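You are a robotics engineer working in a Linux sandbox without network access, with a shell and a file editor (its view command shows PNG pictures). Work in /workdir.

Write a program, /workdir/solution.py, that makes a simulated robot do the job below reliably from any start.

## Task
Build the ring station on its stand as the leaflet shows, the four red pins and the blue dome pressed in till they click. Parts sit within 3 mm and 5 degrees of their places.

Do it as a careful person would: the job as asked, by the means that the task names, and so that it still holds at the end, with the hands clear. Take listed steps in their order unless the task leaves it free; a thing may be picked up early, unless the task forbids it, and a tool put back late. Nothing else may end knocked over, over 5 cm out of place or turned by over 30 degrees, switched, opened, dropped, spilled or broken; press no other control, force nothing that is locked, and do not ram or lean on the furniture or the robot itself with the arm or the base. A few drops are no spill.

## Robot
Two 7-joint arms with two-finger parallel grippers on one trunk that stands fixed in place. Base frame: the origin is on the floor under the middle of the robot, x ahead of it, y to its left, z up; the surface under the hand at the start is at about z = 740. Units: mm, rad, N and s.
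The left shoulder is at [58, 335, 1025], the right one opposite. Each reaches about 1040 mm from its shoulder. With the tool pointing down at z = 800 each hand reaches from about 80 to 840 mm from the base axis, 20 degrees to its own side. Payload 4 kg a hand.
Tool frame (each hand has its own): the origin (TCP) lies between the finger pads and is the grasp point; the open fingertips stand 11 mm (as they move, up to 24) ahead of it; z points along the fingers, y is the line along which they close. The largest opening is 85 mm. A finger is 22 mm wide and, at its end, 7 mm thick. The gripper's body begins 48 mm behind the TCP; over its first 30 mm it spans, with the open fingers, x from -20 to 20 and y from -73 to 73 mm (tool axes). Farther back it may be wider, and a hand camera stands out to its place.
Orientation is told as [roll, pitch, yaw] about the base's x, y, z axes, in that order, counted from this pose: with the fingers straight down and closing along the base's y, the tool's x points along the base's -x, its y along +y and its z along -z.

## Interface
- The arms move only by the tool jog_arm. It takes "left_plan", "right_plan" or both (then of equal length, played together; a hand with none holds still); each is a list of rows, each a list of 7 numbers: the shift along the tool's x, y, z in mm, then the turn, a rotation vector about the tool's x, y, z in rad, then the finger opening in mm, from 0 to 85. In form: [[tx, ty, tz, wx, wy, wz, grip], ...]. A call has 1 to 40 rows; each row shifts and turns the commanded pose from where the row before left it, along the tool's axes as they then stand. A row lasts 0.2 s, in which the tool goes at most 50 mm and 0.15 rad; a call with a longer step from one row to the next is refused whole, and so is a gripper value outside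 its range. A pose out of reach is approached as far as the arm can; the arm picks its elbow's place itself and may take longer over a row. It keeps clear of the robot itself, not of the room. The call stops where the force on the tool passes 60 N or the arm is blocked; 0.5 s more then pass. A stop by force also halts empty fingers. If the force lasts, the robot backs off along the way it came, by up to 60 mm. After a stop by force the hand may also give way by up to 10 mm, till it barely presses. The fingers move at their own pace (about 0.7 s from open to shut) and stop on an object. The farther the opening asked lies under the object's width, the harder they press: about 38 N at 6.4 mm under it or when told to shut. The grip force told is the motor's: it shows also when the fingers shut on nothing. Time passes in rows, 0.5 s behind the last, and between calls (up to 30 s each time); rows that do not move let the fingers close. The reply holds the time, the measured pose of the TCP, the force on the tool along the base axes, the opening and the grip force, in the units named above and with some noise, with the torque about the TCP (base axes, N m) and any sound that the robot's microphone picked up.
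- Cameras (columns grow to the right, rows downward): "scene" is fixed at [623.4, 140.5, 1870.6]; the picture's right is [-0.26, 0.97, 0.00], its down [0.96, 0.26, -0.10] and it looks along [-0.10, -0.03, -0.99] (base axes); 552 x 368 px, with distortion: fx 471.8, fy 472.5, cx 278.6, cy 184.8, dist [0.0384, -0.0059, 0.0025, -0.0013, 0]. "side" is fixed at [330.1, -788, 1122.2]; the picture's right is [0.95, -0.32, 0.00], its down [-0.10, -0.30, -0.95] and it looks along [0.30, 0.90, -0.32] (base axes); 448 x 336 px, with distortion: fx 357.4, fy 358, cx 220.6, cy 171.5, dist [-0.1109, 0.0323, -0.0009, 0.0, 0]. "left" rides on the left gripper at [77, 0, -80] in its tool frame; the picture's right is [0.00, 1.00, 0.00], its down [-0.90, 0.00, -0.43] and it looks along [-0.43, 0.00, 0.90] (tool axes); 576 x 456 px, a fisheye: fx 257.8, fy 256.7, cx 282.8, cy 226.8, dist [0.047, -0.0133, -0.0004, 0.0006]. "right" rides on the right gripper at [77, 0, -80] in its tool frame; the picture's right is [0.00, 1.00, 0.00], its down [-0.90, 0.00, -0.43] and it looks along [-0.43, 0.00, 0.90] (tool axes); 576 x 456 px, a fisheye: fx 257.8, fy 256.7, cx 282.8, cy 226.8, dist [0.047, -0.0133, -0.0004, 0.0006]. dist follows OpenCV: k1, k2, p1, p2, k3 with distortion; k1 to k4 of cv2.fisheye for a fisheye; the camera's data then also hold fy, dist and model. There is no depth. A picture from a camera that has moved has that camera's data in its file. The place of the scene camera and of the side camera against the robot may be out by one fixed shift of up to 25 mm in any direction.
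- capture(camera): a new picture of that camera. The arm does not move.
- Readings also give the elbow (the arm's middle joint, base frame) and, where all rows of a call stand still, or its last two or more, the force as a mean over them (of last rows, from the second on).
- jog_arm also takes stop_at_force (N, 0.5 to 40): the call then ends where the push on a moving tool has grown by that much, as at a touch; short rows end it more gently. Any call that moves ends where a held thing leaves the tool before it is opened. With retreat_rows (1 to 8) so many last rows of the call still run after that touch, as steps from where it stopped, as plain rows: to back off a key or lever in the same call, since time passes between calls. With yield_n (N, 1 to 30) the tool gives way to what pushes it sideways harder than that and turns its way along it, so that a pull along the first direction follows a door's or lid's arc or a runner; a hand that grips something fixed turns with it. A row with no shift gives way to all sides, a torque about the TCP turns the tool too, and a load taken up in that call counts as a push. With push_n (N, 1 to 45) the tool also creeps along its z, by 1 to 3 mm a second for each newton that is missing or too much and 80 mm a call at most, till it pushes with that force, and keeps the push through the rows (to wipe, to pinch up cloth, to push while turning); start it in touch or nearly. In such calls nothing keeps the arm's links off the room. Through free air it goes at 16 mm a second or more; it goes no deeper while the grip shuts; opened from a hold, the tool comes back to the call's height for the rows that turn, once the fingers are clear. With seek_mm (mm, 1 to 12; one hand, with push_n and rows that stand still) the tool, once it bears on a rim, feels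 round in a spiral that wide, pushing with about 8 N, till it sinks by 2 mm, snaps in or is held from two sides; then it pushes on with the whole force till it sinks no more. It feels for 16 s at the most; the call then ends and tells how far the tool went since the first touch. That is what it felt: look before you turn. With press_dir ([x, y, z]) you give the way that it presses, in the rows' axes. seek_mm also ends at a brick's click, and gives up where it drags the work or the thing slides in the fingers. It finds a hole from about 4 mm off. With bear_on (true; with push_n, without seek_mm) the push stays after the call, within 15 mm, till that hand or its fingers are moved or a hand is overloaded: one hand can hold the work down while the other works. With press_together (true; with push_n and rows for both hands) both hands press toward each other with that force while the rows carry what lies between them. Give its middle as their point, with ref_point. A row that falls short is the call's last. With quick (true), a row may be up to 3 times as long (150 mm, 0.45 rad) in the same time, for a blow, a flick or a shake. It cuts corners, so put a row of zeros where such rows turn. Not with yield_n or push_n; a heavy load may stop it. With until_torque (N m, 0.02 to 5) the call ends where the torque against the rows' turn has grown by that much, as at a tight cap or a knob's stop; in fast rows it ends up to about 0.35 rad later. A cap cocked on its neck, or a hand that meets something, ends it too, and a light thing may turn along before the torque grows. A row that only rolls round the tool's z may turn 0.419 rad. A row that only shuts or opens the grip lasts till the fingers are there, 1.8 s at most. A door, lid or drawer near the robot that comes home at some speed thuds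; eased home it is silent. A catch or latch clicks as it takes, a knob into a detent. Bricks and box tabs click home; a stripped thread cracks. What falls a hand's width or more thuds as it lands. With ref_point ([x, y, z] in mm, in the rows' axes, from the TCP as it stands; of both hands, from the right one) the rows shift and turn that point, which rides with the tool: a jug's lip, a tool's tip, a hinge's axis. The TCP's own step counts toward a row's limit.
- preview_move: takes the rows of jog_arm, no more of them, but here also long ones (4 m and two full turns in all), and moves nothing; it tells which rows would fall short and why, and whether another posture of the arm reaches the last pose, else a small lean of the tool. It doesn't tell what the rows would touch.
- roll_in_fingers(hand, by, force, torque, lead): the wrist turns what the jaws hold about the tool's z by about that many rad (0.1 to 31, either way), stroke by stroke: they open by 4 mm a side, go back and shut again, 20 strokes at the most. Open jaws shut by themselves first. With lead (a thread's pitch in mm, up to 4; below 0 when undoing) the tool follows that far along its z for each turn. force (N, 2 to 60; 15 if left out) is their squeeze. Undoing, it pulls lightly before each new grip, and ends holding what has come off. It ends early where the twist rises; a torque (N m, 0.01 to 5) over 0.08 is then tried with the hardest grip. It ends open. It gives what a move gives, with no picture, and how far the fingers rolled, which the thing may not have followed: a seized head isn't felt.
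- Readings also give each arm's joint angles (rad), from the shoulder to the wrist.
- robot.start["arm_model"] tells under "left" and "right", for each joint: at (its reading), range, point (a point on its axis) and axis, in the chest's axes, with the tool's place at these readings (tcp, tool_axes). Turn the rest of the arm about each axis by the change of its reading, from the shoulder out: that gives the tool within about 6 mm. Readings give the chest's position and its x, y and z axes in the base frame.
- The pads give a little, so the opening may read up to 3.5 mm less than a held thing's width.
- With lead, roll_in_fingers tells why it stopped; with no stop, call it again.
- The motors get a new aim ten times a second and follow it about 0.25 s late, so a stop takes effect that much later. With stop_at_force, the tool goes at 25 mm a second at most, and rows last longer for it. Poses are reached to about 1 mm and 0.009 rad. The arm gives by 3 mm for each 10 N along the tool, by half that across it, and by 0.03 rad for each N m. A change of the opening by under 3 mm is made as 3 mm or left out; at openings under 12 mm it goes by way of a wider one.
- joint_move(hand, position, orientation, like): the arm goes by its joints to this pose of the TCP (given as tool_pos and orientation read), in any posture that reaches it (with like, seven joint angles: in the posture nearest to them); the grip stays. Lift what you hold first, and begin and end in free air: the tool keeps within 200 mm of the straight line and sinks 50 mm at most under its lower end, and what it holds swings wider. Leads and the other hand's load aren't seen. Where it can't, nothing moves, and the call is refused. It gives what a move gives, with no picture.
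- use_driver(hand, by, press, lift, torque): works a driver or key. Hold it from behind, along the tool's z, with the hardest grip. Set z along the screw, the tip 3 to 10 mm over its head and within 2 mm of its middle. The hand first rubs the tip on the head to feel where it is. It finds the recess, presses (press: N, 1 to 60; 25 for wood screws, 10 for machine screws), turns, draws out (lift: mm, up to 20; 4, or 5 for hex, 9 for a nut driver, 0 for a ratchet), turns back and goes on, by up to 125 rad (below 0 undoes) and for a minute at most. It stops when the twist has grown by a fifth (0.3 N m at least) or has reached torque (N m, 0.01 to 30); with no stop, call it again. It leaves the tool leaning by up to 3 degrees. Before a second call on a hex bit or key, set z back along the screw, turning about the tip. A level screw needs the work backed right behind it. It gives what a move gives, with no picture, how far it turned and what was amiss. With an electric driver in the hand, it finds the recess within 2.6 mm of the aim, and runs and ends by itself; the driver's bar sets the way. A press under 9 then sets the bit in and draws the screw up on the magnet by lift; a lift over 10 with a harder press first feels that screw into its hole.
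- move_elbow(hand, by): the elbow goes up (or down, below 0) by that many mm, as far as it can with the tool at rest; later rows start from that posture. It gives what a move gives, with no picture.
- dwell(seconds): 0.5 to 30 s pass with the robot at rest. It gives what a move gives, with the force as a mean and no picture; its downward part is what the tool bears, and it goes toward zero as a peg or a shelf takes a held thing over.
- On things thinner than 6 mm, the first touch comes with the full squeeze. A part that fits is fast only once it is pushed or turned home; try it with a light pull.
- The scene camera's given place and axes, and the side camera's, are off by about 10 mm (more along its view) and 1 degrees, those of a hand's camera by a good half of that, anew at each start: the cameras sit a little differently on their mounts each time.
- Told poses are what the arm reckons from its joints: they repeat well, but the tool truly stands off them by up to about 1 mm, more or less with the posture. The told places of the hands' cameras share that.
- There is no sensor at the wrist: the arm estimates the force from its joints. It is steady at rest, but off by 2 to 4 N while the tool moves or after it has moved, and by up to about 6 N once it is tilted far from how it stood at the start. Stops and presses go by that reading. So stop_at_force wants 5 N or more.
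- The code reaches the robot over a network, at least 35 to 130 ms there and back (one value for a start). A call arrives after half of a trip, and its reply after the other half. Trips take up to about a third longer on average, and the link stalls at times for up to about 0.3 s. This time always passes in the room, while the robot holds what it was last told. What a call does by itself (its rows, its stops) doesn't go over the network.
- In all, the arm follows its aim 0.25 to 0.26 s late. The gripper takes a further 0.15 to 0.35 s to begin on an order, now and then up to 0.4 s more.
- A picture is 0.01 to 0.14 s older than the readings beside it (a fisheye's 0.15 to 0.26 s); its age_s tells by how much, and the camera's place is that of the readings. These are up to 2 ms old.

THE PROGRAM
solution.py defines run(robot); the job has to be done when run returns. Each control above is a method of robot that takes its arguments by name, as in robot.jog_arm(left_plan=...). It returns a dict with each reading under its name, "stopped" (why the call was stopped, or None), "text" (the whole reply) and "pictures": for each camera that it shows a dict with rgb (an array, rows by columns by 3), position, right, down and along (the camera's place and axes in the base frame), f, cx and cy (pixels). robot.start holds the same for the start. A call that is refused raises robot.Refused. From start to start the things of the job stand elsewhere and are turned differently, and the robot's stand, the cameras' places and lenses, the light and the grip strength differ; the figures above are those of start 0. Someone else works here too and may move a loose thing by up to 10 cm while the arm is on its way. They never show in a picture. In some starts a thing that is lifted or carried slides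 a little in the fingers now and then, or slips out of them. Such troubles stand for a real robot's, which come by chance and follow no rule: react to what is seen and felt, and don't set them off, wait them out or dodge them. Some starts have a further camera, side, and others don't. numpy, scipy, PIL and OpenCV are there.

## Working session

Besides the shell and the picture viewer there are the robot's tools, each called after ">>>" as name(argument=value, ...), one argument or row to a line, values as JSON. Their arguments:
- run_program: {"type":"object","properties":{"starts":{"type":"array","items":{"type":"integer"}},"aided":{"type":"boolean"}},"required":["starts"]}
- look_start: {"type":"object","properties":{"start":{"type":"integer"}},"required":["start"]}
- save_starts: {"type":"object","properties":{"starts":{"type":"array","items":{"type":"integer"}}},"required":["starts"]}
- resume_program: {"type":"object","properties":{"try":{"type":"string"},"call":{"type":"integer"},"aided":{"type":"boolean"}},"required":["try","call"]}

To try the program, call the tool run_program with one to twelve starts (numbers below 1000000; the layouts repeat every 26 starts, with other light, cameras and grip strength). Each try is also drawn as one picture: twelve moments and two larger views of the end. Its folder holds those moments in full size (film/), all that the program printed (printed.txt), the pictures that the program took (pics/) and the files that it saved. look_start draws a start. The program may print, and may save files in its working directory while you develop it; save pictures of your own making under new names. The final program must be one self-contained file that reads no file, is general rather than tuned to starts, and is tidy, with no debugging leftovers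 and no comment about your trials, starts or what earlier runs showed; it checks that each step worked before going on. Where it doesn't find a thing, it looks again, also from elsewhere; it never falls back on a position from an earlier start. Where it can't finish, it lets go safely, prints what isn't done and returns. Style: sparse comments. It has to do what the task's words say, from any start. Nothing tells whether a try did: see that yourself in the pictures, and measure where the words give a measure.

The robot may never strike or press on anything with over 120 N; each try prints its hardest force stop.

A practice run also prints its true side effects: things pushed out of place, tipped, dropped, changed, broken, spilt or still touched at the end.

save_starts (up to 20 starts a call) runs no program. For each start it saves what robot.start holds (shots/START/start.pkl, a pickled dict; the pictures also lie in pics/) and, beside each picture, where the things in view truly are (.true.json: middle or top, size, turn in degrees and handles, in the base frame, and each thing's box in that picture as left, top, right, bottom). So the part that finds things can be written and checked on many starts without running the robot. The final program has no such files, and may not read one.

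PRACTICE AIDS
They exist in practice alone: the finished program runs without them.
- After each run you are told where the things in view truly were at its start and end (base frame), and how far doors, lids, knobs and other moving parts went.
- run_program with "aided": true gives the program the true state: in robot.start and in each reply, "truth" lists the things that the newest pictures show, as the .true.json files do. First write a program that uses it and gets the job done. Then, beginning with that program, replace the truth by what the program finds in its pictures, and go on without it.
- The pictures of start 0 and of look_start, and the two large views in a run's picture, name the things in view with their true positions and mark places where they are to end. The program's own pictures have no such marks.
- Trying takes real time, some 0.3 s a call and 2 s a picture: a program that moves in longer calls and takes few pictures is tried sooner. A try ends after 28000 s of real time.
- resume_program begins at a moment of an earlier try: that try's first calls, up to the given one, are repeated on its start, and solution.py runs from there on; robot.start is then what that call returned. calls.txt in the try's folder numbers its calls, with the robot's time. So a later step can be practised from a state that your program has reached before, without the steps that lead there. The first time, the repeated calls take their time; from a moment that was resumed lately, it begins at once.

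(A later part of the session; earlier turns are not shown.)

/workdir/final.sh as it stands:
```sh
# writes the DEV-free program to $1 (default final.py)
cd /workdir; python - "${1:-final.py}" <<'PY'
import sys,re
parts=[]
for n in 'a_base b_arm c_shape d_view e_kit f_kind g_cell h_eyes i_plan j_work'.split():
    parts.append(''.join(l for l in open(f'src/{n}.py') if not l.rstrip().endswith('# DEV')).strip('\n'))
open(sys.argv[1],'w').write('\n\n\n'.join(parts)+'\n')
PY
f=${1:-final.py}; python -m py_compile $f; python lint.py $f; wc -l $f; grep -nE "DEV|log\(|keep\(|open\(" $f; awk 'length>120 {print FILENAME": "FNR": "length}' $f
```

```bash
cd /workdir; python -c "
import cv2,numpy as np
a=[cv2.imread('runs/030_start158/'+n) for n in ['k038_hand_478.jpg','k049_hand_607.jpg']]
c=[cv2.resize(x[300:700,380:780],None,fx=1.6,fy=1.6,interpolation=cv2.INTER_CUBIC) for x in a]
cv2.imwrite('v/p158.png',np.hstack(c))"; cat src/j_work.py
```

```text
# ---------------------------------------------------------------- handling

# How far a held part may be from where it was gripped, along and about the tool's axes.
GRIPPED = (1.5, 0.5, 1.0, 0.006, 0.03, 0.015)
SLID = (6, 0.5, 5, 0.008, 0.25, 0.08)
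SWUNG = (6, 0.5, 5, 0.008, 0.7, 0.08)
HARDEST_PRESS = 36
TRIES_PER_PART = 18


def in_hand(view, kind, gripped):
    """Fit of a held part, and whether it has slid in the fingers."""
    axes, guess = view.tool[:3, :3], view.tool @ gripped
    lever, swings = guess[:3, 3] - (view.tool @ PADS)[:3, 3], droops(kind, gripped)
    moves = np.block([[axes, np.cross(axes.T, lever).T], [np.zeros((3, 3)), axes]])
    tight, wide = (moves @ np.diag(np.square(spread)) @ moves.T for spread in (GRIPPED, SWUNG if swings else SLID))
    starts = [view.tool @ pose([x, 0, z]) @ swung(gripped, pitch)
              for x, z, pitch in itertools.product((0, -5, 5), (0, 5), (0, -0.2, 0.2, -0.45, 0.45, *swings[1:]))]
    if kind.clicks:  # The tilt of a pin or the dome does not show from here, only how far it has sunk.
        wide, starts = tight + np.diag([0, 0, 25, 0, 0, 0]), [raised(guess, -depth) for depth in (0, 4, 8)]

    def weighed(spread, reaches, start):
        prior = np.linalg.inv(spread)
        fit = Fit([view], kind.shape, guess, prior, reaches, start)
        away = offset(guess, fit.pose)
        return fit.score - 0.02 * away @ prior @ away, fit

    merit, fit = weighed(tight, (6, 4, 3), guess)
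    rival, slid = max((weighed(wide, (8, 5, 3), start) for start in starts), key=first)
    places = [view.project(carry(T, kind.shape.skin)) for T in (fit.pose, slid.pose)]
    apart = np.percentile(np.linalg.norm(places[0] - places[1], axis=1), 90)
    log(' hand', fit.score, fit.count, offset(gripped, inv(view.tool) @ fit.pose) * [1, 1, 1, 100, 100, 100], v=2)  # DEV
    if rival > merit + 0.05: log('  slid', kind.name, merit, rival, offset(gripped, inv(view.tool) @ slid.pose) * [1, 1, 1, 100, 100, 100], 'apart', apart)  # DEV
    return (slid, True) if rival > merit + 0.07 and apart > 1.2 else (fit, False)


class Builder(Planner):
    def feel(self, arm, T, force=8, step=1.5):
        """Goes slowly to T, but not against that force; returns by how much the hand fell short."""
        way = unit(offset(arm.aim, T)[:3])
        if arm.line(T, step, stop_at_force=force) and offset(arm.at, T)[:3] @ way > 2:
            log(' lag', offset(arm.at, T)[:3], arm.force)  # DEV
            arm.pause()
        log(' feel', force, offset(arm.at, T)[:3], arm.force, bool(arm.stopped), v=2)  # DEV
        return offset(arm.at, T)[:3] @ way

    def take(self, pick):
        arm, part, kind = pick.arm, pick.site.part, pick.site.part.kind
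        self.make_way(arm)
        arm.fingers(pick.opening)
        self.travel(arm, pick.tool @ pose(-STANDOFF * Z))
        before, view = part.pose, self.snap(arm)
        self.hide_behind(view)
        self.track(view)
        keep('pick', view, [(kind.shape, part.pose)])  # DEV
        barely_moved = np.abs(part.skin - carry(before, kind.shape.skin)).max() < 2
        pick = (self.reach_at(arm, kind, pick.grasp, Site(part.pose, self.grounds(part), part), pick.turn)
                or barely_moved and pick._replace(tool=part.pose @ inv(before) @ pick.tool))
        if part not in self.loose or not pick:
            raise Trouble(f"the {kind.name} does not lie as expected")
        arm.fingers(pick.opening)
        near = pick.tool @ pose((-STANDOFF if part.spread is LODGED else -22) * Z)
        if not arm.line(near) or self.feel(arm, pick.tool, step=2) > 3:
            arm.line(pick.tool @ pose(-STANDOFF * Z), 10)
            self.doubt(part)
            raise Trouble(f"the fingers met something at the {kind.name}")
        arm.fingers(0)
        log(' took', offset(before, part.pose)[:3], 'opening', arm.opening, arm.force, v=2)  # DEV
        grasp = pick.grasp
        least, most = (1, grasp.width + 4) if grasp.makeshift else (grasp.width - 4, grasp.width + 2.5)
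        if not least < arm.opening < most:
            self.let_go(arm, pick.opening)
            self.doubt(part)
            raise Trouble(f"the fingers did not get hold of the {kind.name}")
        self.loose.remove(part)
        astray = (inv(arm.at) @ part.pose @ pick.turn @ grasp.pose)[:3, 3]
        arm.part, arm.grasp = part, grasp
        arm.held = arm.gripped = pose(astray * [1, 0, 1]) @ inv(grasp.pose)
        if part.spread is LODGED and self.at_stand(part):
            self.work_loose(arm, pick.opening)
        self.chart()

    def work_loose(self, arm, opening):
        """Draws the held part out from under whatever overhangs it, and lifts it gently."""
        skin, hand = arm.part.skin[::2], carry(arm.aim, body_points(arm.opening))
        roof, stand = self.floor.plus(self.built(), 2), self.floor.plus([self.fixed], 0)
        both = stand.plus(self.built(), 0)

        def frees(shift):
            way = shift * np.array([[0.3], [0.6], [1]]) if shift.any() else []
            return (roof.gap(skin + shift) > -14
                    and all(both.gap(hand + v) > 0 and stand.gap(skin + v) > -4 for v in way))

        shifts = [0 * X] + [polar(far, angle, 1) for far in range(6, 50, 4) for angle in np.arange(24) * TURN / 24]
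        shift = next(filter(frees, shifts), shifts[0])
        log(' loose', shift)  # DEV
        caught = shift.any() and self.feel(arm, pose(shift) @ arm.aim, 6) > 4
        if caught or self.feel(arm, raised(arm.aim, 50), 7, 3) > 6:
            kind = arm.part.kind
            self.lose(carry(arm.at @ arm.held, kind.middle))
            self.let_go(arm, opening)
            raise Trouble(f"the {kind.name} is caught on the stand")

    def let_go(self, arm, opening, way=Z):
        arm.fingers(opening)
        arm.part = None
        arm.line(arm.chain.drawn_in(pose(40 * way) @ arm.aim), 20)

    def sight(self, arm):
        """Takes a picture and measures from it how the part sits in the hand."""
        view, kind = self.snap(arm), arm.part.kind
        arm.mind_load()
        fit, slid = in_hand(view, kind, arm.gripped)
        keep('hand', view, [(kind.shape, fit.pose)])  # DEV
        if fit.score < 0.3:
            raise Trouble(f"the {kind.name} is not in the hand as expected")
        arm.held = inv(view.tool) @ fit.pose
        if slid:
            arm.gripped = arm.held
        if slid and abs(rotvec((arm.held @ arm.grasp.pose)[:3, :3])[1]) > 0.3:
            arm.grasp = copy.copy(arm.grasp)
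            arm.grasp.pose = inv(arm.held)
            raise Trouble(f"the {kind.name} has swung round in the fingers")
        view.cover(carry(fit.pose, kind.shape.skin))
        return view

    def line_up(self, arm, place, height):
        """Brings the held part over its place by sight; returns the aim at which it would be home."""
        for step in range(4):
            view = self.sight(arm)
            self.hide_behind(view)
            home = self.stand_in([view]) @ place @ inv(arm.held)
            miss = offset(view.tool @ arm.held, home @ arm.held)
            home = nudged(arm.aim, offset(view.tool, home))
            log(' miss', miss * [1, 1, 1, 100, 100, 100], v=2)  # DEV
            near = step and np.linalg.norm(miss[:2]) < 0.8 and np.linalg.norm(miss[3:]) < 0.02
            if not arm.through(*(raised(home, height + above) for above in ((2.5,) if near else (10, 7, 4.5)))):
                raise Trouble(f"could not bring the {arm.part.kind.name} over its place")
            if near:
                break
        return home

    def wiggle(self, arm, radius):
        """Presses down lightly while the hand goes round in a small spiral."""
        share = np.linspace(0, 1, 22)
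        steps = np.diff(polar(radius * np.minimum(1.4 * share, 6 - 6 * share).clip(0, 1), 2.5 * TURN * share), axis=0)
        axes = arm.aim[:3, :3]
        arm.jog([[*(step @ axes), 0, 0, 0, arm.grip] for step in steps], push_n=10, press_dir=(-Z @ axes).tolist())
        log(' wiggle', offset(arm.aim, arm.at)[:3], arm.force, arm.stopped)  # DEV
        arm.aim = raised(arm.aim, arm.at[2, 3] - arm.aim[2, 3])
        arm.mind_load()

    def install(self, end):
        arm, part, kind = end.arm, end.arm.part, end.arm.part.kind
        place = end.site.place
        dev_drop(self, arm, raised(self.stand @ place @ end.turn @ inv(arm.held), kind.entry + 14))  # DEV
        self.travel(arm, self.aloft(arm.body(), self.stand @ place @ end.turn @ inv(arm.held)))
        beyond, leeway = 7 if kind.proud else 1, 5 if kind.clicks else 3
        for attempt in range(3):
            home = self.line_up(arm, place @ end.turn, kind.entry)
            high = self.feel(arm, raised(home, kind.proud - beyond), 12 - 4 * bool(kind.proud)) - beyond
            if high < -leeway:
                arm.line(raised(home, kind.entry + 10), 5)
                raise Trouble(f"the {kind.name} went past its hole")
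            if high > leeway:
                self.wiggle(arm, 0.8 + 0.6 * attempt)
            if arm.at[2, 3] < home[2, 3] + kind.proud + leeway:
                break
            arm.line(raised(home, kind.entry + 10), 5)
        else:
            raise Trouble(f"the {kind.name} did not go onto its place")
        arm.line(raised(arm.aim, max(0, arm.at[2, 3] - arm.aim[2, 3] - 1)))
        self.let_go(arm, end.opening)
        part.pose = place
        self.placed.append(part)
        if not kind.proud and not self.sits(arm, part):
            self.doubt(part)
            raise Trouble(f"the {kind.name} does not sit on its place")

    def sits(self, arm, part):
        """Does a picture show the part on its place?"""
        view = self.snap(arm)
        keep('placed', view, [])  # DEV
        self.hide_behind(view, part)
        bare = view.depth
        self.hide_behind(view)
        seat = self.stand_in([view], part) @ part.pose
        view.depth = bare
        fit = Fit([view], part.kind.shape, seat, (0.5, 0.5, 5, 0.03, 0.03, 0.02), (10, 6, 3))
        keep(None, view, [(part.kind.shape, fit.pose)])  # DEV
        off = offset(seat, fit.pose)
        log(' placed', fit.score, off * [1, 1, 1, 100, 100, 100], v=1)  # DEV
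        return fit.score > 0.38 and off[2] < 4.5 + 2 * part.kind.clicks and np.linalg.norm(off[3:5]) < 0.06

    def pressing_pose(self, top, again):
        """The hand that can press most nearly upright there, and its pose with the shut fingertips on that point."""
        options = []
        for arm, lean in itertools.product(self.arms, (0, 0.1, 0.2, 0.3, 0.45)):
            away = unit((top - arm.chain.shoulder) * [1, 1, 0])
            T = hand_pose(top, heading(-away) + np.pi / 2 * (again % 2) * (lean == 0), lean * np.cross(away, Z))
            T = T @ pose([10 * (lean > 0), 0, -fingertip(0)])
            if arm.chain.slack(T) > 20 and arm.chain.posture(raised(T, 30)) is not None:
                cost = lean + np.linalg.norm(arm.aim[:3, 3] - top) / 3000 + 0.1 * self.snags["press", arm]
                options.append((cost, arm, T))
        if not options:
            raise Trouble("no hand reaches the spot to press on")
        return min(options, key=first)[1:]

    def press(self, part):
        """Presses the part home till it clicks. The arm's give is steered out, as a push askew would jam it."""
        top = np.r_[part.pose[:2, 3], part.skin[:, 2].max()]
        again, spot = self.snags["press"], carry(self.stand, top)
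        arm, T = self.pressing_pose(spot, again)
        self.snags.update(["press", ("press", arm)])
        self.make_way(arm)
        T = pose(carry(self.stand, top) - spot) @ T
        arm.fingers(0)
        self.travel(arm, raised(T, part.kind.proud + 9))
        arm.settle()
        free = arm.force[2]
        for _ in range(30):
            arm.shift(-1.2 * offset(T, arm.at)[:3] * [1, 1, 0] - 2.5 * Z, step=2, rest=1)
            high, force = offset(T, arm.at)[2], arm.force[2] - free
            part.fast |= high < 5 and ("snap" in arm.text or "click" in arm.text)
            log('   step', offset(T, arm.aim)[:3], offset(T, arm.at)[:3], force, [l for l in arm.text.splitlines() if 'heard' in l])  # DEV
            if force > (14 if part.fast else HARDEST_PRESS) or high < -5:
                break
        part.fast |= abs(high) < 2 and force > HARDEST_PRESS and again > 1
        log(' press', arm.side, T[:3, 2], part.fast, high, force)  # DEV
        arm.line(raised(T, high + 2), 8)
        arm.line(raised(T, 30))
        if not part.fast:
            if high < -5 or again > 2:
                self.doubt(part)
            raise Trouble(f"the {part.kind.name} did not click")

    def set_down(self, end, unsure):
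        """Lays the held part on a spare spot; `unsure` if it is not known how it will lie."""
        arm, part = end.arm, end.arm.part
        lying = end.site.pose @ end.turn
        self.travel(arm, self.aloft(arm.body(), lying @ inv(arm.held)))
        if not unsure:
            self.sight(arm)
            arm.line(raised(lying @ inv(arm.held), 10))
        down = raised(lying @ inv(arm.held), -0.5)
        if self.feel(arm, down) > 6:  # The force reading wavers, so an early stop has to be confirmed.
            self.feel(arm, down)
        high_up = self.floor.gap(carry(arm.aim, body_points(80))) > 25
        self.let_go(arm, 80 if high_up else end.opening + 4, -arm.aim[:3, 2])
        if unsure:
            self.lose(carry(lying, part.kind.middle) * [1, 1, 0] + (self.bench[2, 3] + BOARD) * Z)
        else:
            part.pose, part.spread = lying, FLAT
            self.loose.append(part)
            view = self.snap(arm)
            self.track(view)
            keep('down', view, [(part.kind.shape, self.loose[-1].pose)])  # DEV

    def recover(self):
        """After a mishap: lifts the hands clear and frees them."""
        for arm in self.arms:
            arm.pause(1)
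            if arm.part and arm.opening < 1:
                self.lose(carry(arm.at @ arm.held, arm.part.kind.middle) * [1, 1, 0] + self.bench[2, 3] * Z)
                arm.part = None
            arm.line(arm.chain.drawn_in(self.lifted(arm)), 15)
            if arm.part:
                spots = self.spare_sites(arm.part.kind)
                end = self.lay(arm, arm.part.kind, arm.grasp, spots[self.snags["lay"] % 3:] or spots)
                self.snags["lay"] += 1
                if not end:
                    raise Trouble(f"found no spot to lay the {arm.part.kind.name} down")
                self.set_down(end, True)

    def advance(self, kind, again):
        """One move toward having all parts of this kind in place."""
        if self.gone or self.missing(kind) and (again > 3 or not any(part.kind is kind for part in self.loose)):
            self.search(kind, again)
            self.count_seated(kind)
        unpressed = [part for part in self.placed if not part.fast]
        if unpressed:
            self.press(unpressed[0])
        elif self.vacant(kind):
            dev_flip(self)  # DEV
            pick, end = self.plan(kind)
            pick, end = dev_swing(self, pick, end)  # DEV
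            self.snags.update([pick.arm, pick.grasp, pick.site.part])
            self.take(pick)
            dev_lie(self, pick.arm)  # DEV
            if end.site.place is not None:
                self.install(end)
            else:
                self.set_down(end, pick.grasp.makeshift)

    def lacking(self):
        """A kind for each part that is not yet in place, in the order of the steps."""
        if 'only' in CFG: return [k for k in self.kinds[3:4] if not any(p.kind is k for p in self.placed)]  # DEV
        return [kind for kind in self.kinds
                for _ in range(kind.count - sum(part.kind is kind and part.fast for part in self.placed))]

    def build(self):
        self.survey()
        fewest, tries, trouble = len(self.lacking()), 0, None
        while self.lacking():
            before = self.lacking()
            if tries > TRIES_PER_PART:
                raise trouble or Trouble(f"the {before[0].name} could not be brought to its place")
            try:
                if trouble:
                    self.recover()
                trouble = None
                checkpoint(self)  # DEV
                self.advance(before[0], tries)
            except Trouble as mishap:
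                log('TROUBLE', mishap)  # DEV
                trouble = mishap
            tries += 1
            if self.lacking() != before:
                self.snags.clear()
            if len(self.lacking()) < fewest:
                fewest, tries = len(self.lacking()), 0

    def withdraw(self):
        """Lays down whatever is held and takes the hands out of the way."""
        for step in (self.recover, *(functools.partial(self.park, arm) for arm in self.arms)):
            try:
                step()
            except Trouble as trouble:
                print("while clearing the hands:", trouble)


def run(robot):
    builder = Builder(robot)
    if robot.start.get('t', 0) > 1: builder = resumed(robot)  # DEV
    try:
        builder.build()
    except Exception as trouble:  # Whatever the cause, the hands are still to be freed and cleared.
        import traceback; traceback.print_exc()  # DEV
        left = [f"{count} x {kind.name}" for kind, count in collections.Counter(builder.lacking()).items()]
        print(f"Stopped ({type(trouble).__name__}: {trouble}). Not in place: {', '.join(left)}.")
    if builder.bench is not None:
        builder.withdraw()
```

View /workdir/v/p158.png

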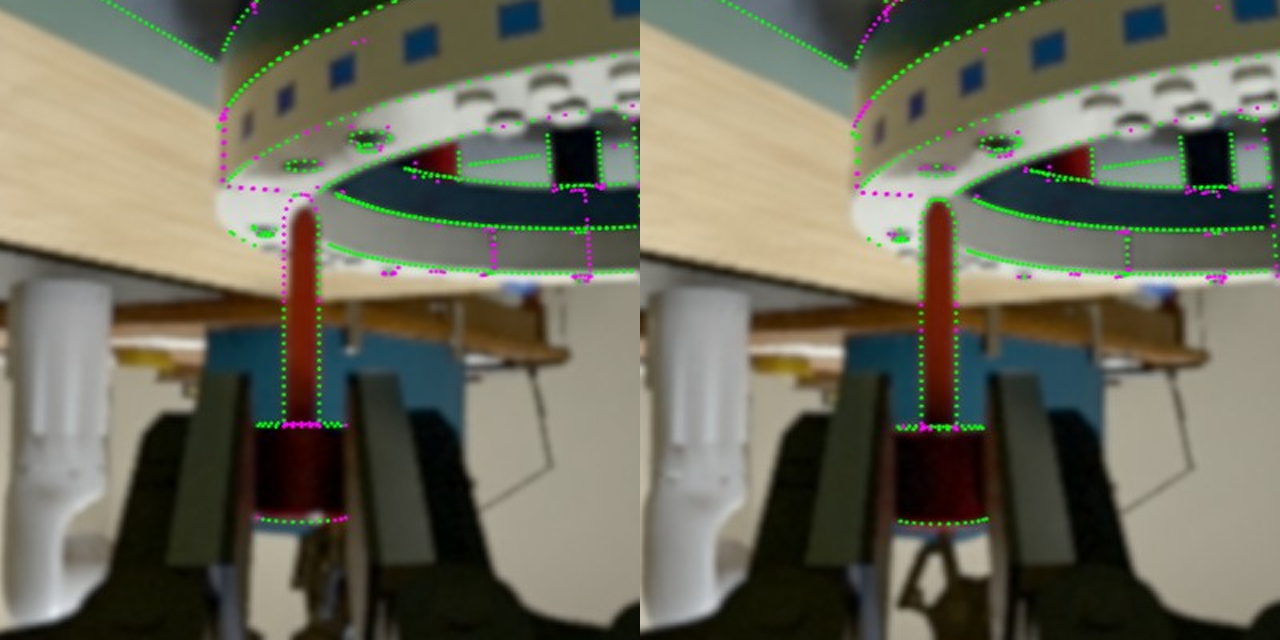

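```bash
cd /workdir; cp -r src src_bak_ctx7; sh final.sh solution.py; wc solution.py; grep -nE "DEV|open\(|pickle|json|log\(|keep\(|truth" solution.py; sed -n 1,420p solution.py
```

```text
once: ['run']
unused shifted_poses {'row'}
1974 solution.py
422:        red, green, blue = np.log(sample(self.rgb, pixels) + 8).T
 1974 11482 95472 solution.py
422:        red, green, blue = np.log(sample(self.rgb, pixels) + 8).T
"""Builds the ring station: grey ring, white ring, pins, spoke cross, drum, dome."""
import collections
import copy
import functools
import itertools

import cv2
import numpy as np
from scipy.ndimage import map_coordinates
from scipy.optimize import least_squares
from scipy.spatial.transform import Rotation

X, Y, Z = np.eye(3)
DOWN = np.diag([-1.0, 1.0, -1.0])
TURN = 2 * np.pi


class Trouble(Exception):
    """A step did not work."""


# ---------------------------------------------------------------- poses

def unit(v):
    v = np.asarray(v, float)
    return v / np.maximum(np.linalg.norm(v, axis=-1, keepdims=True), 1e-12)


def rot(v):
    return cv2.Rodrigues(np.asarray(v, float))[0]


def rotvec(R):
    return Rotation.from_matrix(R).as_rotvec()


def pose(p=(0, 0, 0), R=np.eye(3)):
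    T = np.eye(4)
    T[:3, :3], T[:3, 3] = R, p
    return T


def spin(v):
    return pose(R=rot(v))


def inv(T):
    return pose(-T[:3, :3].T @ T[:3, 3], T[:3, :3].T)


def carry(T, points):
    return np.asarray(points, float) @ T[:3, :3].T + T[:3, 3]


def nudged(T, d):
    """T shifted by d[:3] and turned by d[3:] about its origin, in the outer axes."""
    return pose(T[:3, 3] + d[:3], rot(d[3:6]) @ T[:3, :3])


def offset(A, B):
    return np.r_[B[:3, 3] - A[:3, 3], rotvec(B[:3, :3] @ A[:3, :3].T)]


def between(A, B, step=40.0):
    """Poses from A (left out) to B, near enough to each other for one row each."""
    d = offset(A, B)
    n = int(np.ceil(max(np.linalg.norm(d[:3]) / step, np.linalg.norm(d[3:]) / 0.1) - 1e-3))
    return [nudged(A, d * (i + 1) / n) for i in range(n)]


def raised(T, dz):
    return pose(dz * Z) @ T


def heading(v):
    return np.arctan2(v[1], v[0])


def wrap(a, period=TURN):
    return (a + period / 2) % period - period / 2


def polar(radius, angle, z=0.0):
    radius, angle, z = np.broadcast_arrays(radius, angle, z)
    return np.stack([radius * np.cos(angle), radius * np.sin(angle), z], -1).astype(float)


def first(pair):
    return pair[0]


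def hand_pose(p, yaw=0.0, lean=(0, 0, 0)):
    return pose(p, rot(lean) @ rot(yaw * Z) @ DOWN)


# ---------------------------------------------------------------- arms

class Chain:
    """Kinematics of one arm."""

    def __init__(self, model, chest):
        self.at = np.array(model["at"])
        self.limit = np.array(model["range"])
        self.point = np.array(model["point"]) + chest
        self.axis = unit(model["axis"])
        self.tool = pose(np.array(model["tcp"]) + chest, np.array(model["tool_axes"]).T)
        self.shoulder, elbow, wrist = self.point[[1, 3, 5]]
        self.span = np.linalg.norm(elbow - self.shoulder) + np.linalg.norm(wrist - elbow)
        self.wrist = carry(inv(self.tool), wrist)

    def forward(self, q):
        R, t, axes, points = np.eye(3), np.zeros(3), [], []
        for axis, point, angle in zip(self.axis, self.point, q - self.at):
            axes.append(R @ axis)
            points.append(R @ point + t)
            step = rot(axes[-1] * angle)
            R, t = step @ R, step @ (t - points[-1]) + points[-1]
        T = pose(t, R) @ self.tool
        return T, np.vstack([np.cross(axes, T[:3, 3] - np.array(points)).T, np.transpose(axes)])

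    def slack(self, T):
        """How much farther the wrist could go from the shoulder."""
        return self.span - np.linalg.norm(carry(T, self.wrist) - self.shoulder)

    def drawn_in(self, T):
        """T, shifted toward the shoulder if it is out of reach."""
        back = unit((self.shoulder - carry(T, self.wrist)) * [1, 1, 0])
        return pose(1.15 * max(0, 7 - self.slack(T)) * back) @ T

    def solve(self, T, swivel):
        q = np.array([0, 0.8, swivel, 1.2, 0, 1.1, 0])
        q[0] = heading(carry(T, self.wrist) - self.shoulder) * self.axis[0, 2]
        now, J = self.forward(q)
        q[6] = offset(now, T)[3:] @ J[3:, 6]
        free, weight = [0, 1, 3, 4, 5, 6], np.array([1, 1, 1, 200, 200, 200])
        for _ in range(40):
            now, J = self.forward(q)
            miss = offset(now, T) * weight
            if np.abs(miss).max() < 0.1:
                return wrap(q)
            J = J[:, free] * weight[:, None]
            step = np.linalg.solve(J.T @ J + 20 * np.eye(6), J.T @ miss)
            q[free] += step / max(1, np.abs(step).max() / 0.4)
            q[3] = max(q[3], 0.1)
        return None

    def posture(self, T, spare=0.2):
        """Joint angles for T with the elbow high, the wrist bent and some range to spare in every joint."""
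        if self.slack(T) < 6:
            return None
        q = self.solve(T, 0)
        room = q is not None and (q > self.limit[:, 0] + spare).all() and (q < self.limit[:, 1] - spare).all()
        return q if room and q[5] > 0.42 and abs(q[6]) < 2.75 else None


class Arm:
    def __init__(self, robot, side):
        self.robot, self.side = robot, side
        self.sign = 1 if side == "left" else -1
        start = robot.start
        self.chain = Chain(start["arm_model"][side], np.array(start["chest position"]))
        self.mount, self.stand = np.eye(4), None
        self.grip, self.balance = 85.0, np.zeros(3)
        self.part = self.grasp = self.gripped = self.held = None
        self.read(start)
        self.aim = self.at.copy()

    def read(self, reply):
        def value(name):
            return np.array(reply[f"{self.side}_{name}"], float)
        turn = Rotation.from_euler("xyz", value("orientation")).as_matrix()
        self.at = pose(value("tool_pos"), turn @ DOWN)
        self.force, self.q = value("contact_force"), value("joint angles")
        self.opening = float(value("opening"))
        self.text, self.stopped = reply["text"], reply.get("stopped")

    def body(self):
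        """Points of the hand and of what it holds, in the tool's frame."""
        return body_points(self.opening, self.part and self.part.kind, self.held)

    def jog(self, rows, **options):
        try:
            reply = self.robot.jog_arm(**{self.side + "_plan": rows}, **options)
        except self.robot.Refused as why:
            raise Trouble(f"a move was refused: {why}") from why
        self.read(reply)
        return reply

    def follow(self, path, rest=0, **options):
        """Goes through the poses; returns False if it was stopped or fell short."""
        self.stopped = None
        for done in range(0, len(path), 36):
            stops = [self.aim] + path[done:done + 36]
            steps = [inv(a) @ b for a, b in zip(stops, stops[1:])]
            rows = [[*step[:3, 3], *rotvec(step[:3, :3]), self.grip] for step in steps]
            reply = self.jog(np.array(rows + [[0] * 6 + [self.grip]] * rest).tolist(), **options)
            short = reply["stopped"] or "out of reach" in self.text
            self.aim = (self.at if short else stops[-1]).copy()
            self.mind_load()
            if short:
                return False
        return True

    def mind_load(self):
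        if self.part and (self.opening < 1 or "left the tool" in self.text):
            raise Trouble(f"the {self.part.kind.name} slipped out of the fingers")

    def through(self, *poses):
        return self.follow([P for A, B in zip((self.aim, *poses), poses) for P in between(A, B)])

    def line(self, T, step=40.0, **options):
        start, d = self.aim, offset(self.aim, T)
        if self.follow(between(start, T, step), **options):
            return True
        share = (self.at[:3, 3] - start[:3, 3]) @ d[:3] / max(d[:3] @ d[:3], 1e-6)
        halt = nudged(start, d * share)
        if np.abs(offset(halt, self.at) / [3, 3, 3, 0.02, 0.02, 0.02]).max() < 1:
            self.aim = halt
        return False

    def shift(self, v, **options):
        return self.line(pose(v) @ self.aim, **options)

    def swing(self, T, q, splits=2):
        """Moves through free air by the joints, into a posture like q; in halves if that is refused."""
        angles = Rotation.from_matrix(T[:3, :3] @ DOWN).as_euler("xyz")
        try:
            self.read(self.robot.joint_move(hand=self.side, position=T[:3, 3].tolist(),
                                            orientation=angles.tolist(), like=q.tolist()))
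        except self.robot.Refused:
            middle = (self.q + q) / 2
            return (splits > 0 and self.swing(self.chain.forward(middle)[0], middle, splits - 1)
                    and self.swing(T, q, splits - 1))
        short = self.stopped or np.linalg.norm(offset(T, self.at)[:3]) > 6
        self.aim = (self.at if short else T).copy()
        self.mind_load()
        return not short

    def fingers(self, opening):
        if opening != self.grip:
            self.grip = float(opening)
            self.jog([[0.0] * 6 + [self.grip]] * 2)

    def pause(self, seconds=0.5):
        self.read(self.robot.dwell(seconds=seconds))

    def settle(self):
        """Comes to rest in free air; further moves count from where the hand then truly is."""
        self.pause()
        self.aim = pose(self.at[:3, 3], self.aim[:3, :3])


# ---------------------------------------------------------------- shapes

def spaced(a, b, gap):
    """Middles of the pieces of the line a-b."""
    a, b = np.asarray(a, float), np.asarray(b, float)
    n = max(1, round(np.linalg.norm(b - a) / gap))
    return a + np.outer((np.arange(n) + 0.5) / n, b - a)


def circle(radius, n, start=0.0, end=TURN):
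    return polar(radius, np.linspace(start, end, n + 1))[:, :2]


def rectangle(x, y):
    return np.array([[-x, -y], [x, -y], [x, y], [-x, y]]) / 2


class Shape:
    """Edge samples (place, direction, both faces' normals, is it sharp) and surface points."""

    def __init__(self, gap=2.0):
        self.gap = gap
        self.edges, self.skin = np.zeros((0, 13)), np.zeros((0, 3))

    def edge(self, places, direction, one, other, sharp):
        columns = np.broadcast_arrays(places, direction, one, other)
        self.edges = np.vstack([self.edges, np.c_[(*columns, np.full(len(places), sharp))]])

    def ring(self, at, radius, one, other, sharp=True):
        angle = np.linspace(0, TURN, max(12, round(TURN * radius / self.gap)), endpoint=False)
        self.edge(at + polar(radius, angle), polar(1, angle + TURN / 4),
                  polar(one[0], angle, one[1]), polar(other[0], angle, other[1]), sharp)
        return self

    def hole(self, at, radius, facing=1):
        return self.ring(np.array(at, float), radius, (0, facing), (0, facing))

    def lathe(self, profile, at=(0, 0, 0), facets=36):
        """Solid of revolution; the profile (radius, height) runs upward along the outside."""
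        profile, at = np.array(profile, float), np.array(at, float)
        ways = unit(np.diff(profile, axis=0))
        normals = ways[:, ::-1] * [1, -1]
        angle = np.linspace(0, TURN, facets, endpoint=False)
        for i, (way, normal) in enumerate(zip(ways, normals)):
            if i:
                self.ring(at + profile[i, 1] * Z, profile[i, 0], normals[i - 1], normal, way @ ways[i - 1] < 0.5)
            for r, z in spaced(profile[i], profile[i + 1], self.gap):
                around = np.linspace(0, TURN, int(TURN * r / self.gap) + 3)
                self.skin = np.vstack([self.skin, at + polar(r, around, z)])
                if normal[0] > 0.05:
                    self.edge(at + polar(r, angle, z), polar(way[0], angle, way[1]),
                              polar(normal[0], angle - np.pi / facets, normal[1]),
                              polar(normal[0], angle + np.pi / facets, normal[1]), False)
        return self

    def prism(self, outline, low, high):
        """Upright prism over a counter-clockwise outline."""
        corners = np.c_[outline, np.zeros(len(outline))]
        ways = unit(np.roll(corners, -1, 0) - corners)
        normals = np.cross(ways, Z)
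        levels = np.linspace(low, high, int((high - low) / self.gap) + 2)
        skin = [self.skin]
        for i, corner in enumerate(corners):
            places = spaced(corner, corners[(i + 1) % len(corners)], self.gap)
            self.edge(places + high * Z, ways[i], normals[i], Z, True)
            self.edge(places + low * Z, ways[i], normals[i], -Z, True)
            if ways[i] @ ways[i - 1] < 0.8:
                self.edge(spaced(corner + low * Z, corner + high * Z, self.gap), Z,
                          normals[i - 1], normals[i], True)
            skin += [places + level * Z for level in levels]
        grid = itertools.product(*(np.arange(a, b, self.gap) for a, b in zip(outline.min(0), outline.max(0))))
        border = outline.astype(np.float32)
        face = np.array([(*p, 0) for p in grid if cv2.pointPolygonTest(border, p, False) >= 0])
        self.skin = np.vstack(skin + [face + high * Z, face + low * Z])
        return self

    def joined(self, others):
        """This shape together with others, each in its pose."""
        whole = Shape()
        for shape, T in [(self, np.eye(4)), *others]:
            places, *vectors, sharp = np.split(shape.edges, [3, 6, 9, 12], axis=1)
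            moved = np.hstack([carry(T, places), *(vector @ T[:3, :3].T for vector in vectors), sharp])
            whole.edges, whole.skin = np.vstack([whole.edges, moved]), np.vstack([whole.skin, carry(T, shape.skin)])
        return whole

    def seen_from(self, eye):
        edges = self.edges
        toward = unit(eye - edges[:, :3])
        one, other = (toward * edges[:, 6:9]).sum(1), (toward * edges[:, 9:12]).sum(1)
        outline = one * other < 0
        crease = (edges[:, 12] > 0) & (one > 0) & (other > 0)
        keep = outline | crease
        return edges[keep, :3], edges[keep, 3:6], outline[keep]


# ---------------------------------------------------------------- pictures

class View:
    """A hand camera's picture, with the camera's pose."""

    def __init__(self, picture, mount=np.eye(4)):
        axes = np.column_stack([picture[name] for name in ("right", "down", "along")])
        self.told = pose(picture["position"], Rotation.from_matrix(axes).as_matrix())
        self.pose = self.told @ mount
        self.focal = np.array([picture["f"], picture["fy"]])
        self.centre = np.array([picture["cx"], picture["cy"]])
        self.lens = np.r_[np.array(picture["dist"])[::-1], 1]
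        self.raw, self.balance = picture["rgb"], np.zeros(3)
        self.size = np.array(self.raw.shape[1::-1])
        self.depth = np.full(self.size[::-1] // 2 + 1, 1e4, np.float32)
        self.fresh = np.ones(self.size[::-1], np.uint8)

    # These two take much memory, so they are kept for the last few views only.
    @property
    @functools.lru_cache(4)
    def rgb(self):
        return cv2.GaussianBlur(self.raw.astype(np.float32), (0, 0), 0.7)

    @property
    @functools.lru_cache(4)
    def slopes(self):
        light = cv2.GaussianBlur(self.rgb.mean(2), (0, 0), 5)[..., None] + 25
        mixed = self.rgb @ np.float32([[0.3, 0.7, 0.4], [0.5, -0.7, 0.4], [0.2, 0, -0.8]])
        return [cv2.Sobel(mixed, -1, *way, scale=0.125) / light for way in ((1, 0), (0, 1))]

    def project(self, points):
        p = carry(inv(self.pose), points)
        radius = np.hypot(p[..., 0], p[..., 1]) + 1e-9
        angle = np.arctan2(radius, p[..., 2])
        bent = angle * np.polyval(self.lens, np.minimum(angle, 1.5) ** 2)
        return p[..., :2] * (bent / radius)[..., None] * self.focal + self.centre

    def rays(self, pixels):
        p = (np.asarray(pixels, float) - self.centre) / self.focal
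        angle = bent = np.linalg.norm(p, axis=-1, keepdims=True) + 1e-9
        for _ in range(6):
            angle = bent / np.polyval(self.lens, angle ** 2)
        return np.concatenate([p / bent * np.sin(angle), np.cos(angle)], -1) @ self.pose[:3, :3].T

    def framed(self, pixels):
        inside = ((pixels > 3) & (pixels < self.size - 4)).all(-1)
        return inside & (np.linalg.norm(pixels - self.centre, axis=-1) < 0.485 * self.size[0])

    def depths(self, points, spread=3):
        """Coarse depth picture of surface points."""
        pixels = self.project(points)
        keep = ((pixels > 0) & (pixels < self.size)).all(1)
        column, row = (pixels[keep] // 2).astype(int).T
        depth = np.full_like(self.depth, 1e4)
        np.minimum.at(depth, (row, column), np.linalg.norm(points[keep] - self.pose[:3, 3], axis=1))
        return cv2.erode(depth, np.ones((spread, spread), np.uint8))

    def cover(self, points, spread=3):
        self.depth = np.minimum(self.depth, self.depths(points, spread))

    def ignore(self, points):
        """Sets aside whatever is drawn on the surface with these points."""
        rows, columns = np.indices(self.fresh.shape) // 2
        self.fresh *= self.depths(points)[rows, columns] == 1e4

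    def sees(self, points, depth=None):
        pixels = self.project(points)
        cell = (np.clip(pixels, 0, self.size - 1) // 2).astype(int)
        nearest = (self.depth if depth is None else depth)[cell[..., 1], cell[..., 0]]
        return self.framed(pixels) & (np.linalg.norm(points - self.pose[:3, 3], axis=-1) < nearest + 9)

    def tints(self, points):
        """Blueness, lack of green and brightness at the points or pixels, all as logarithms."""
```

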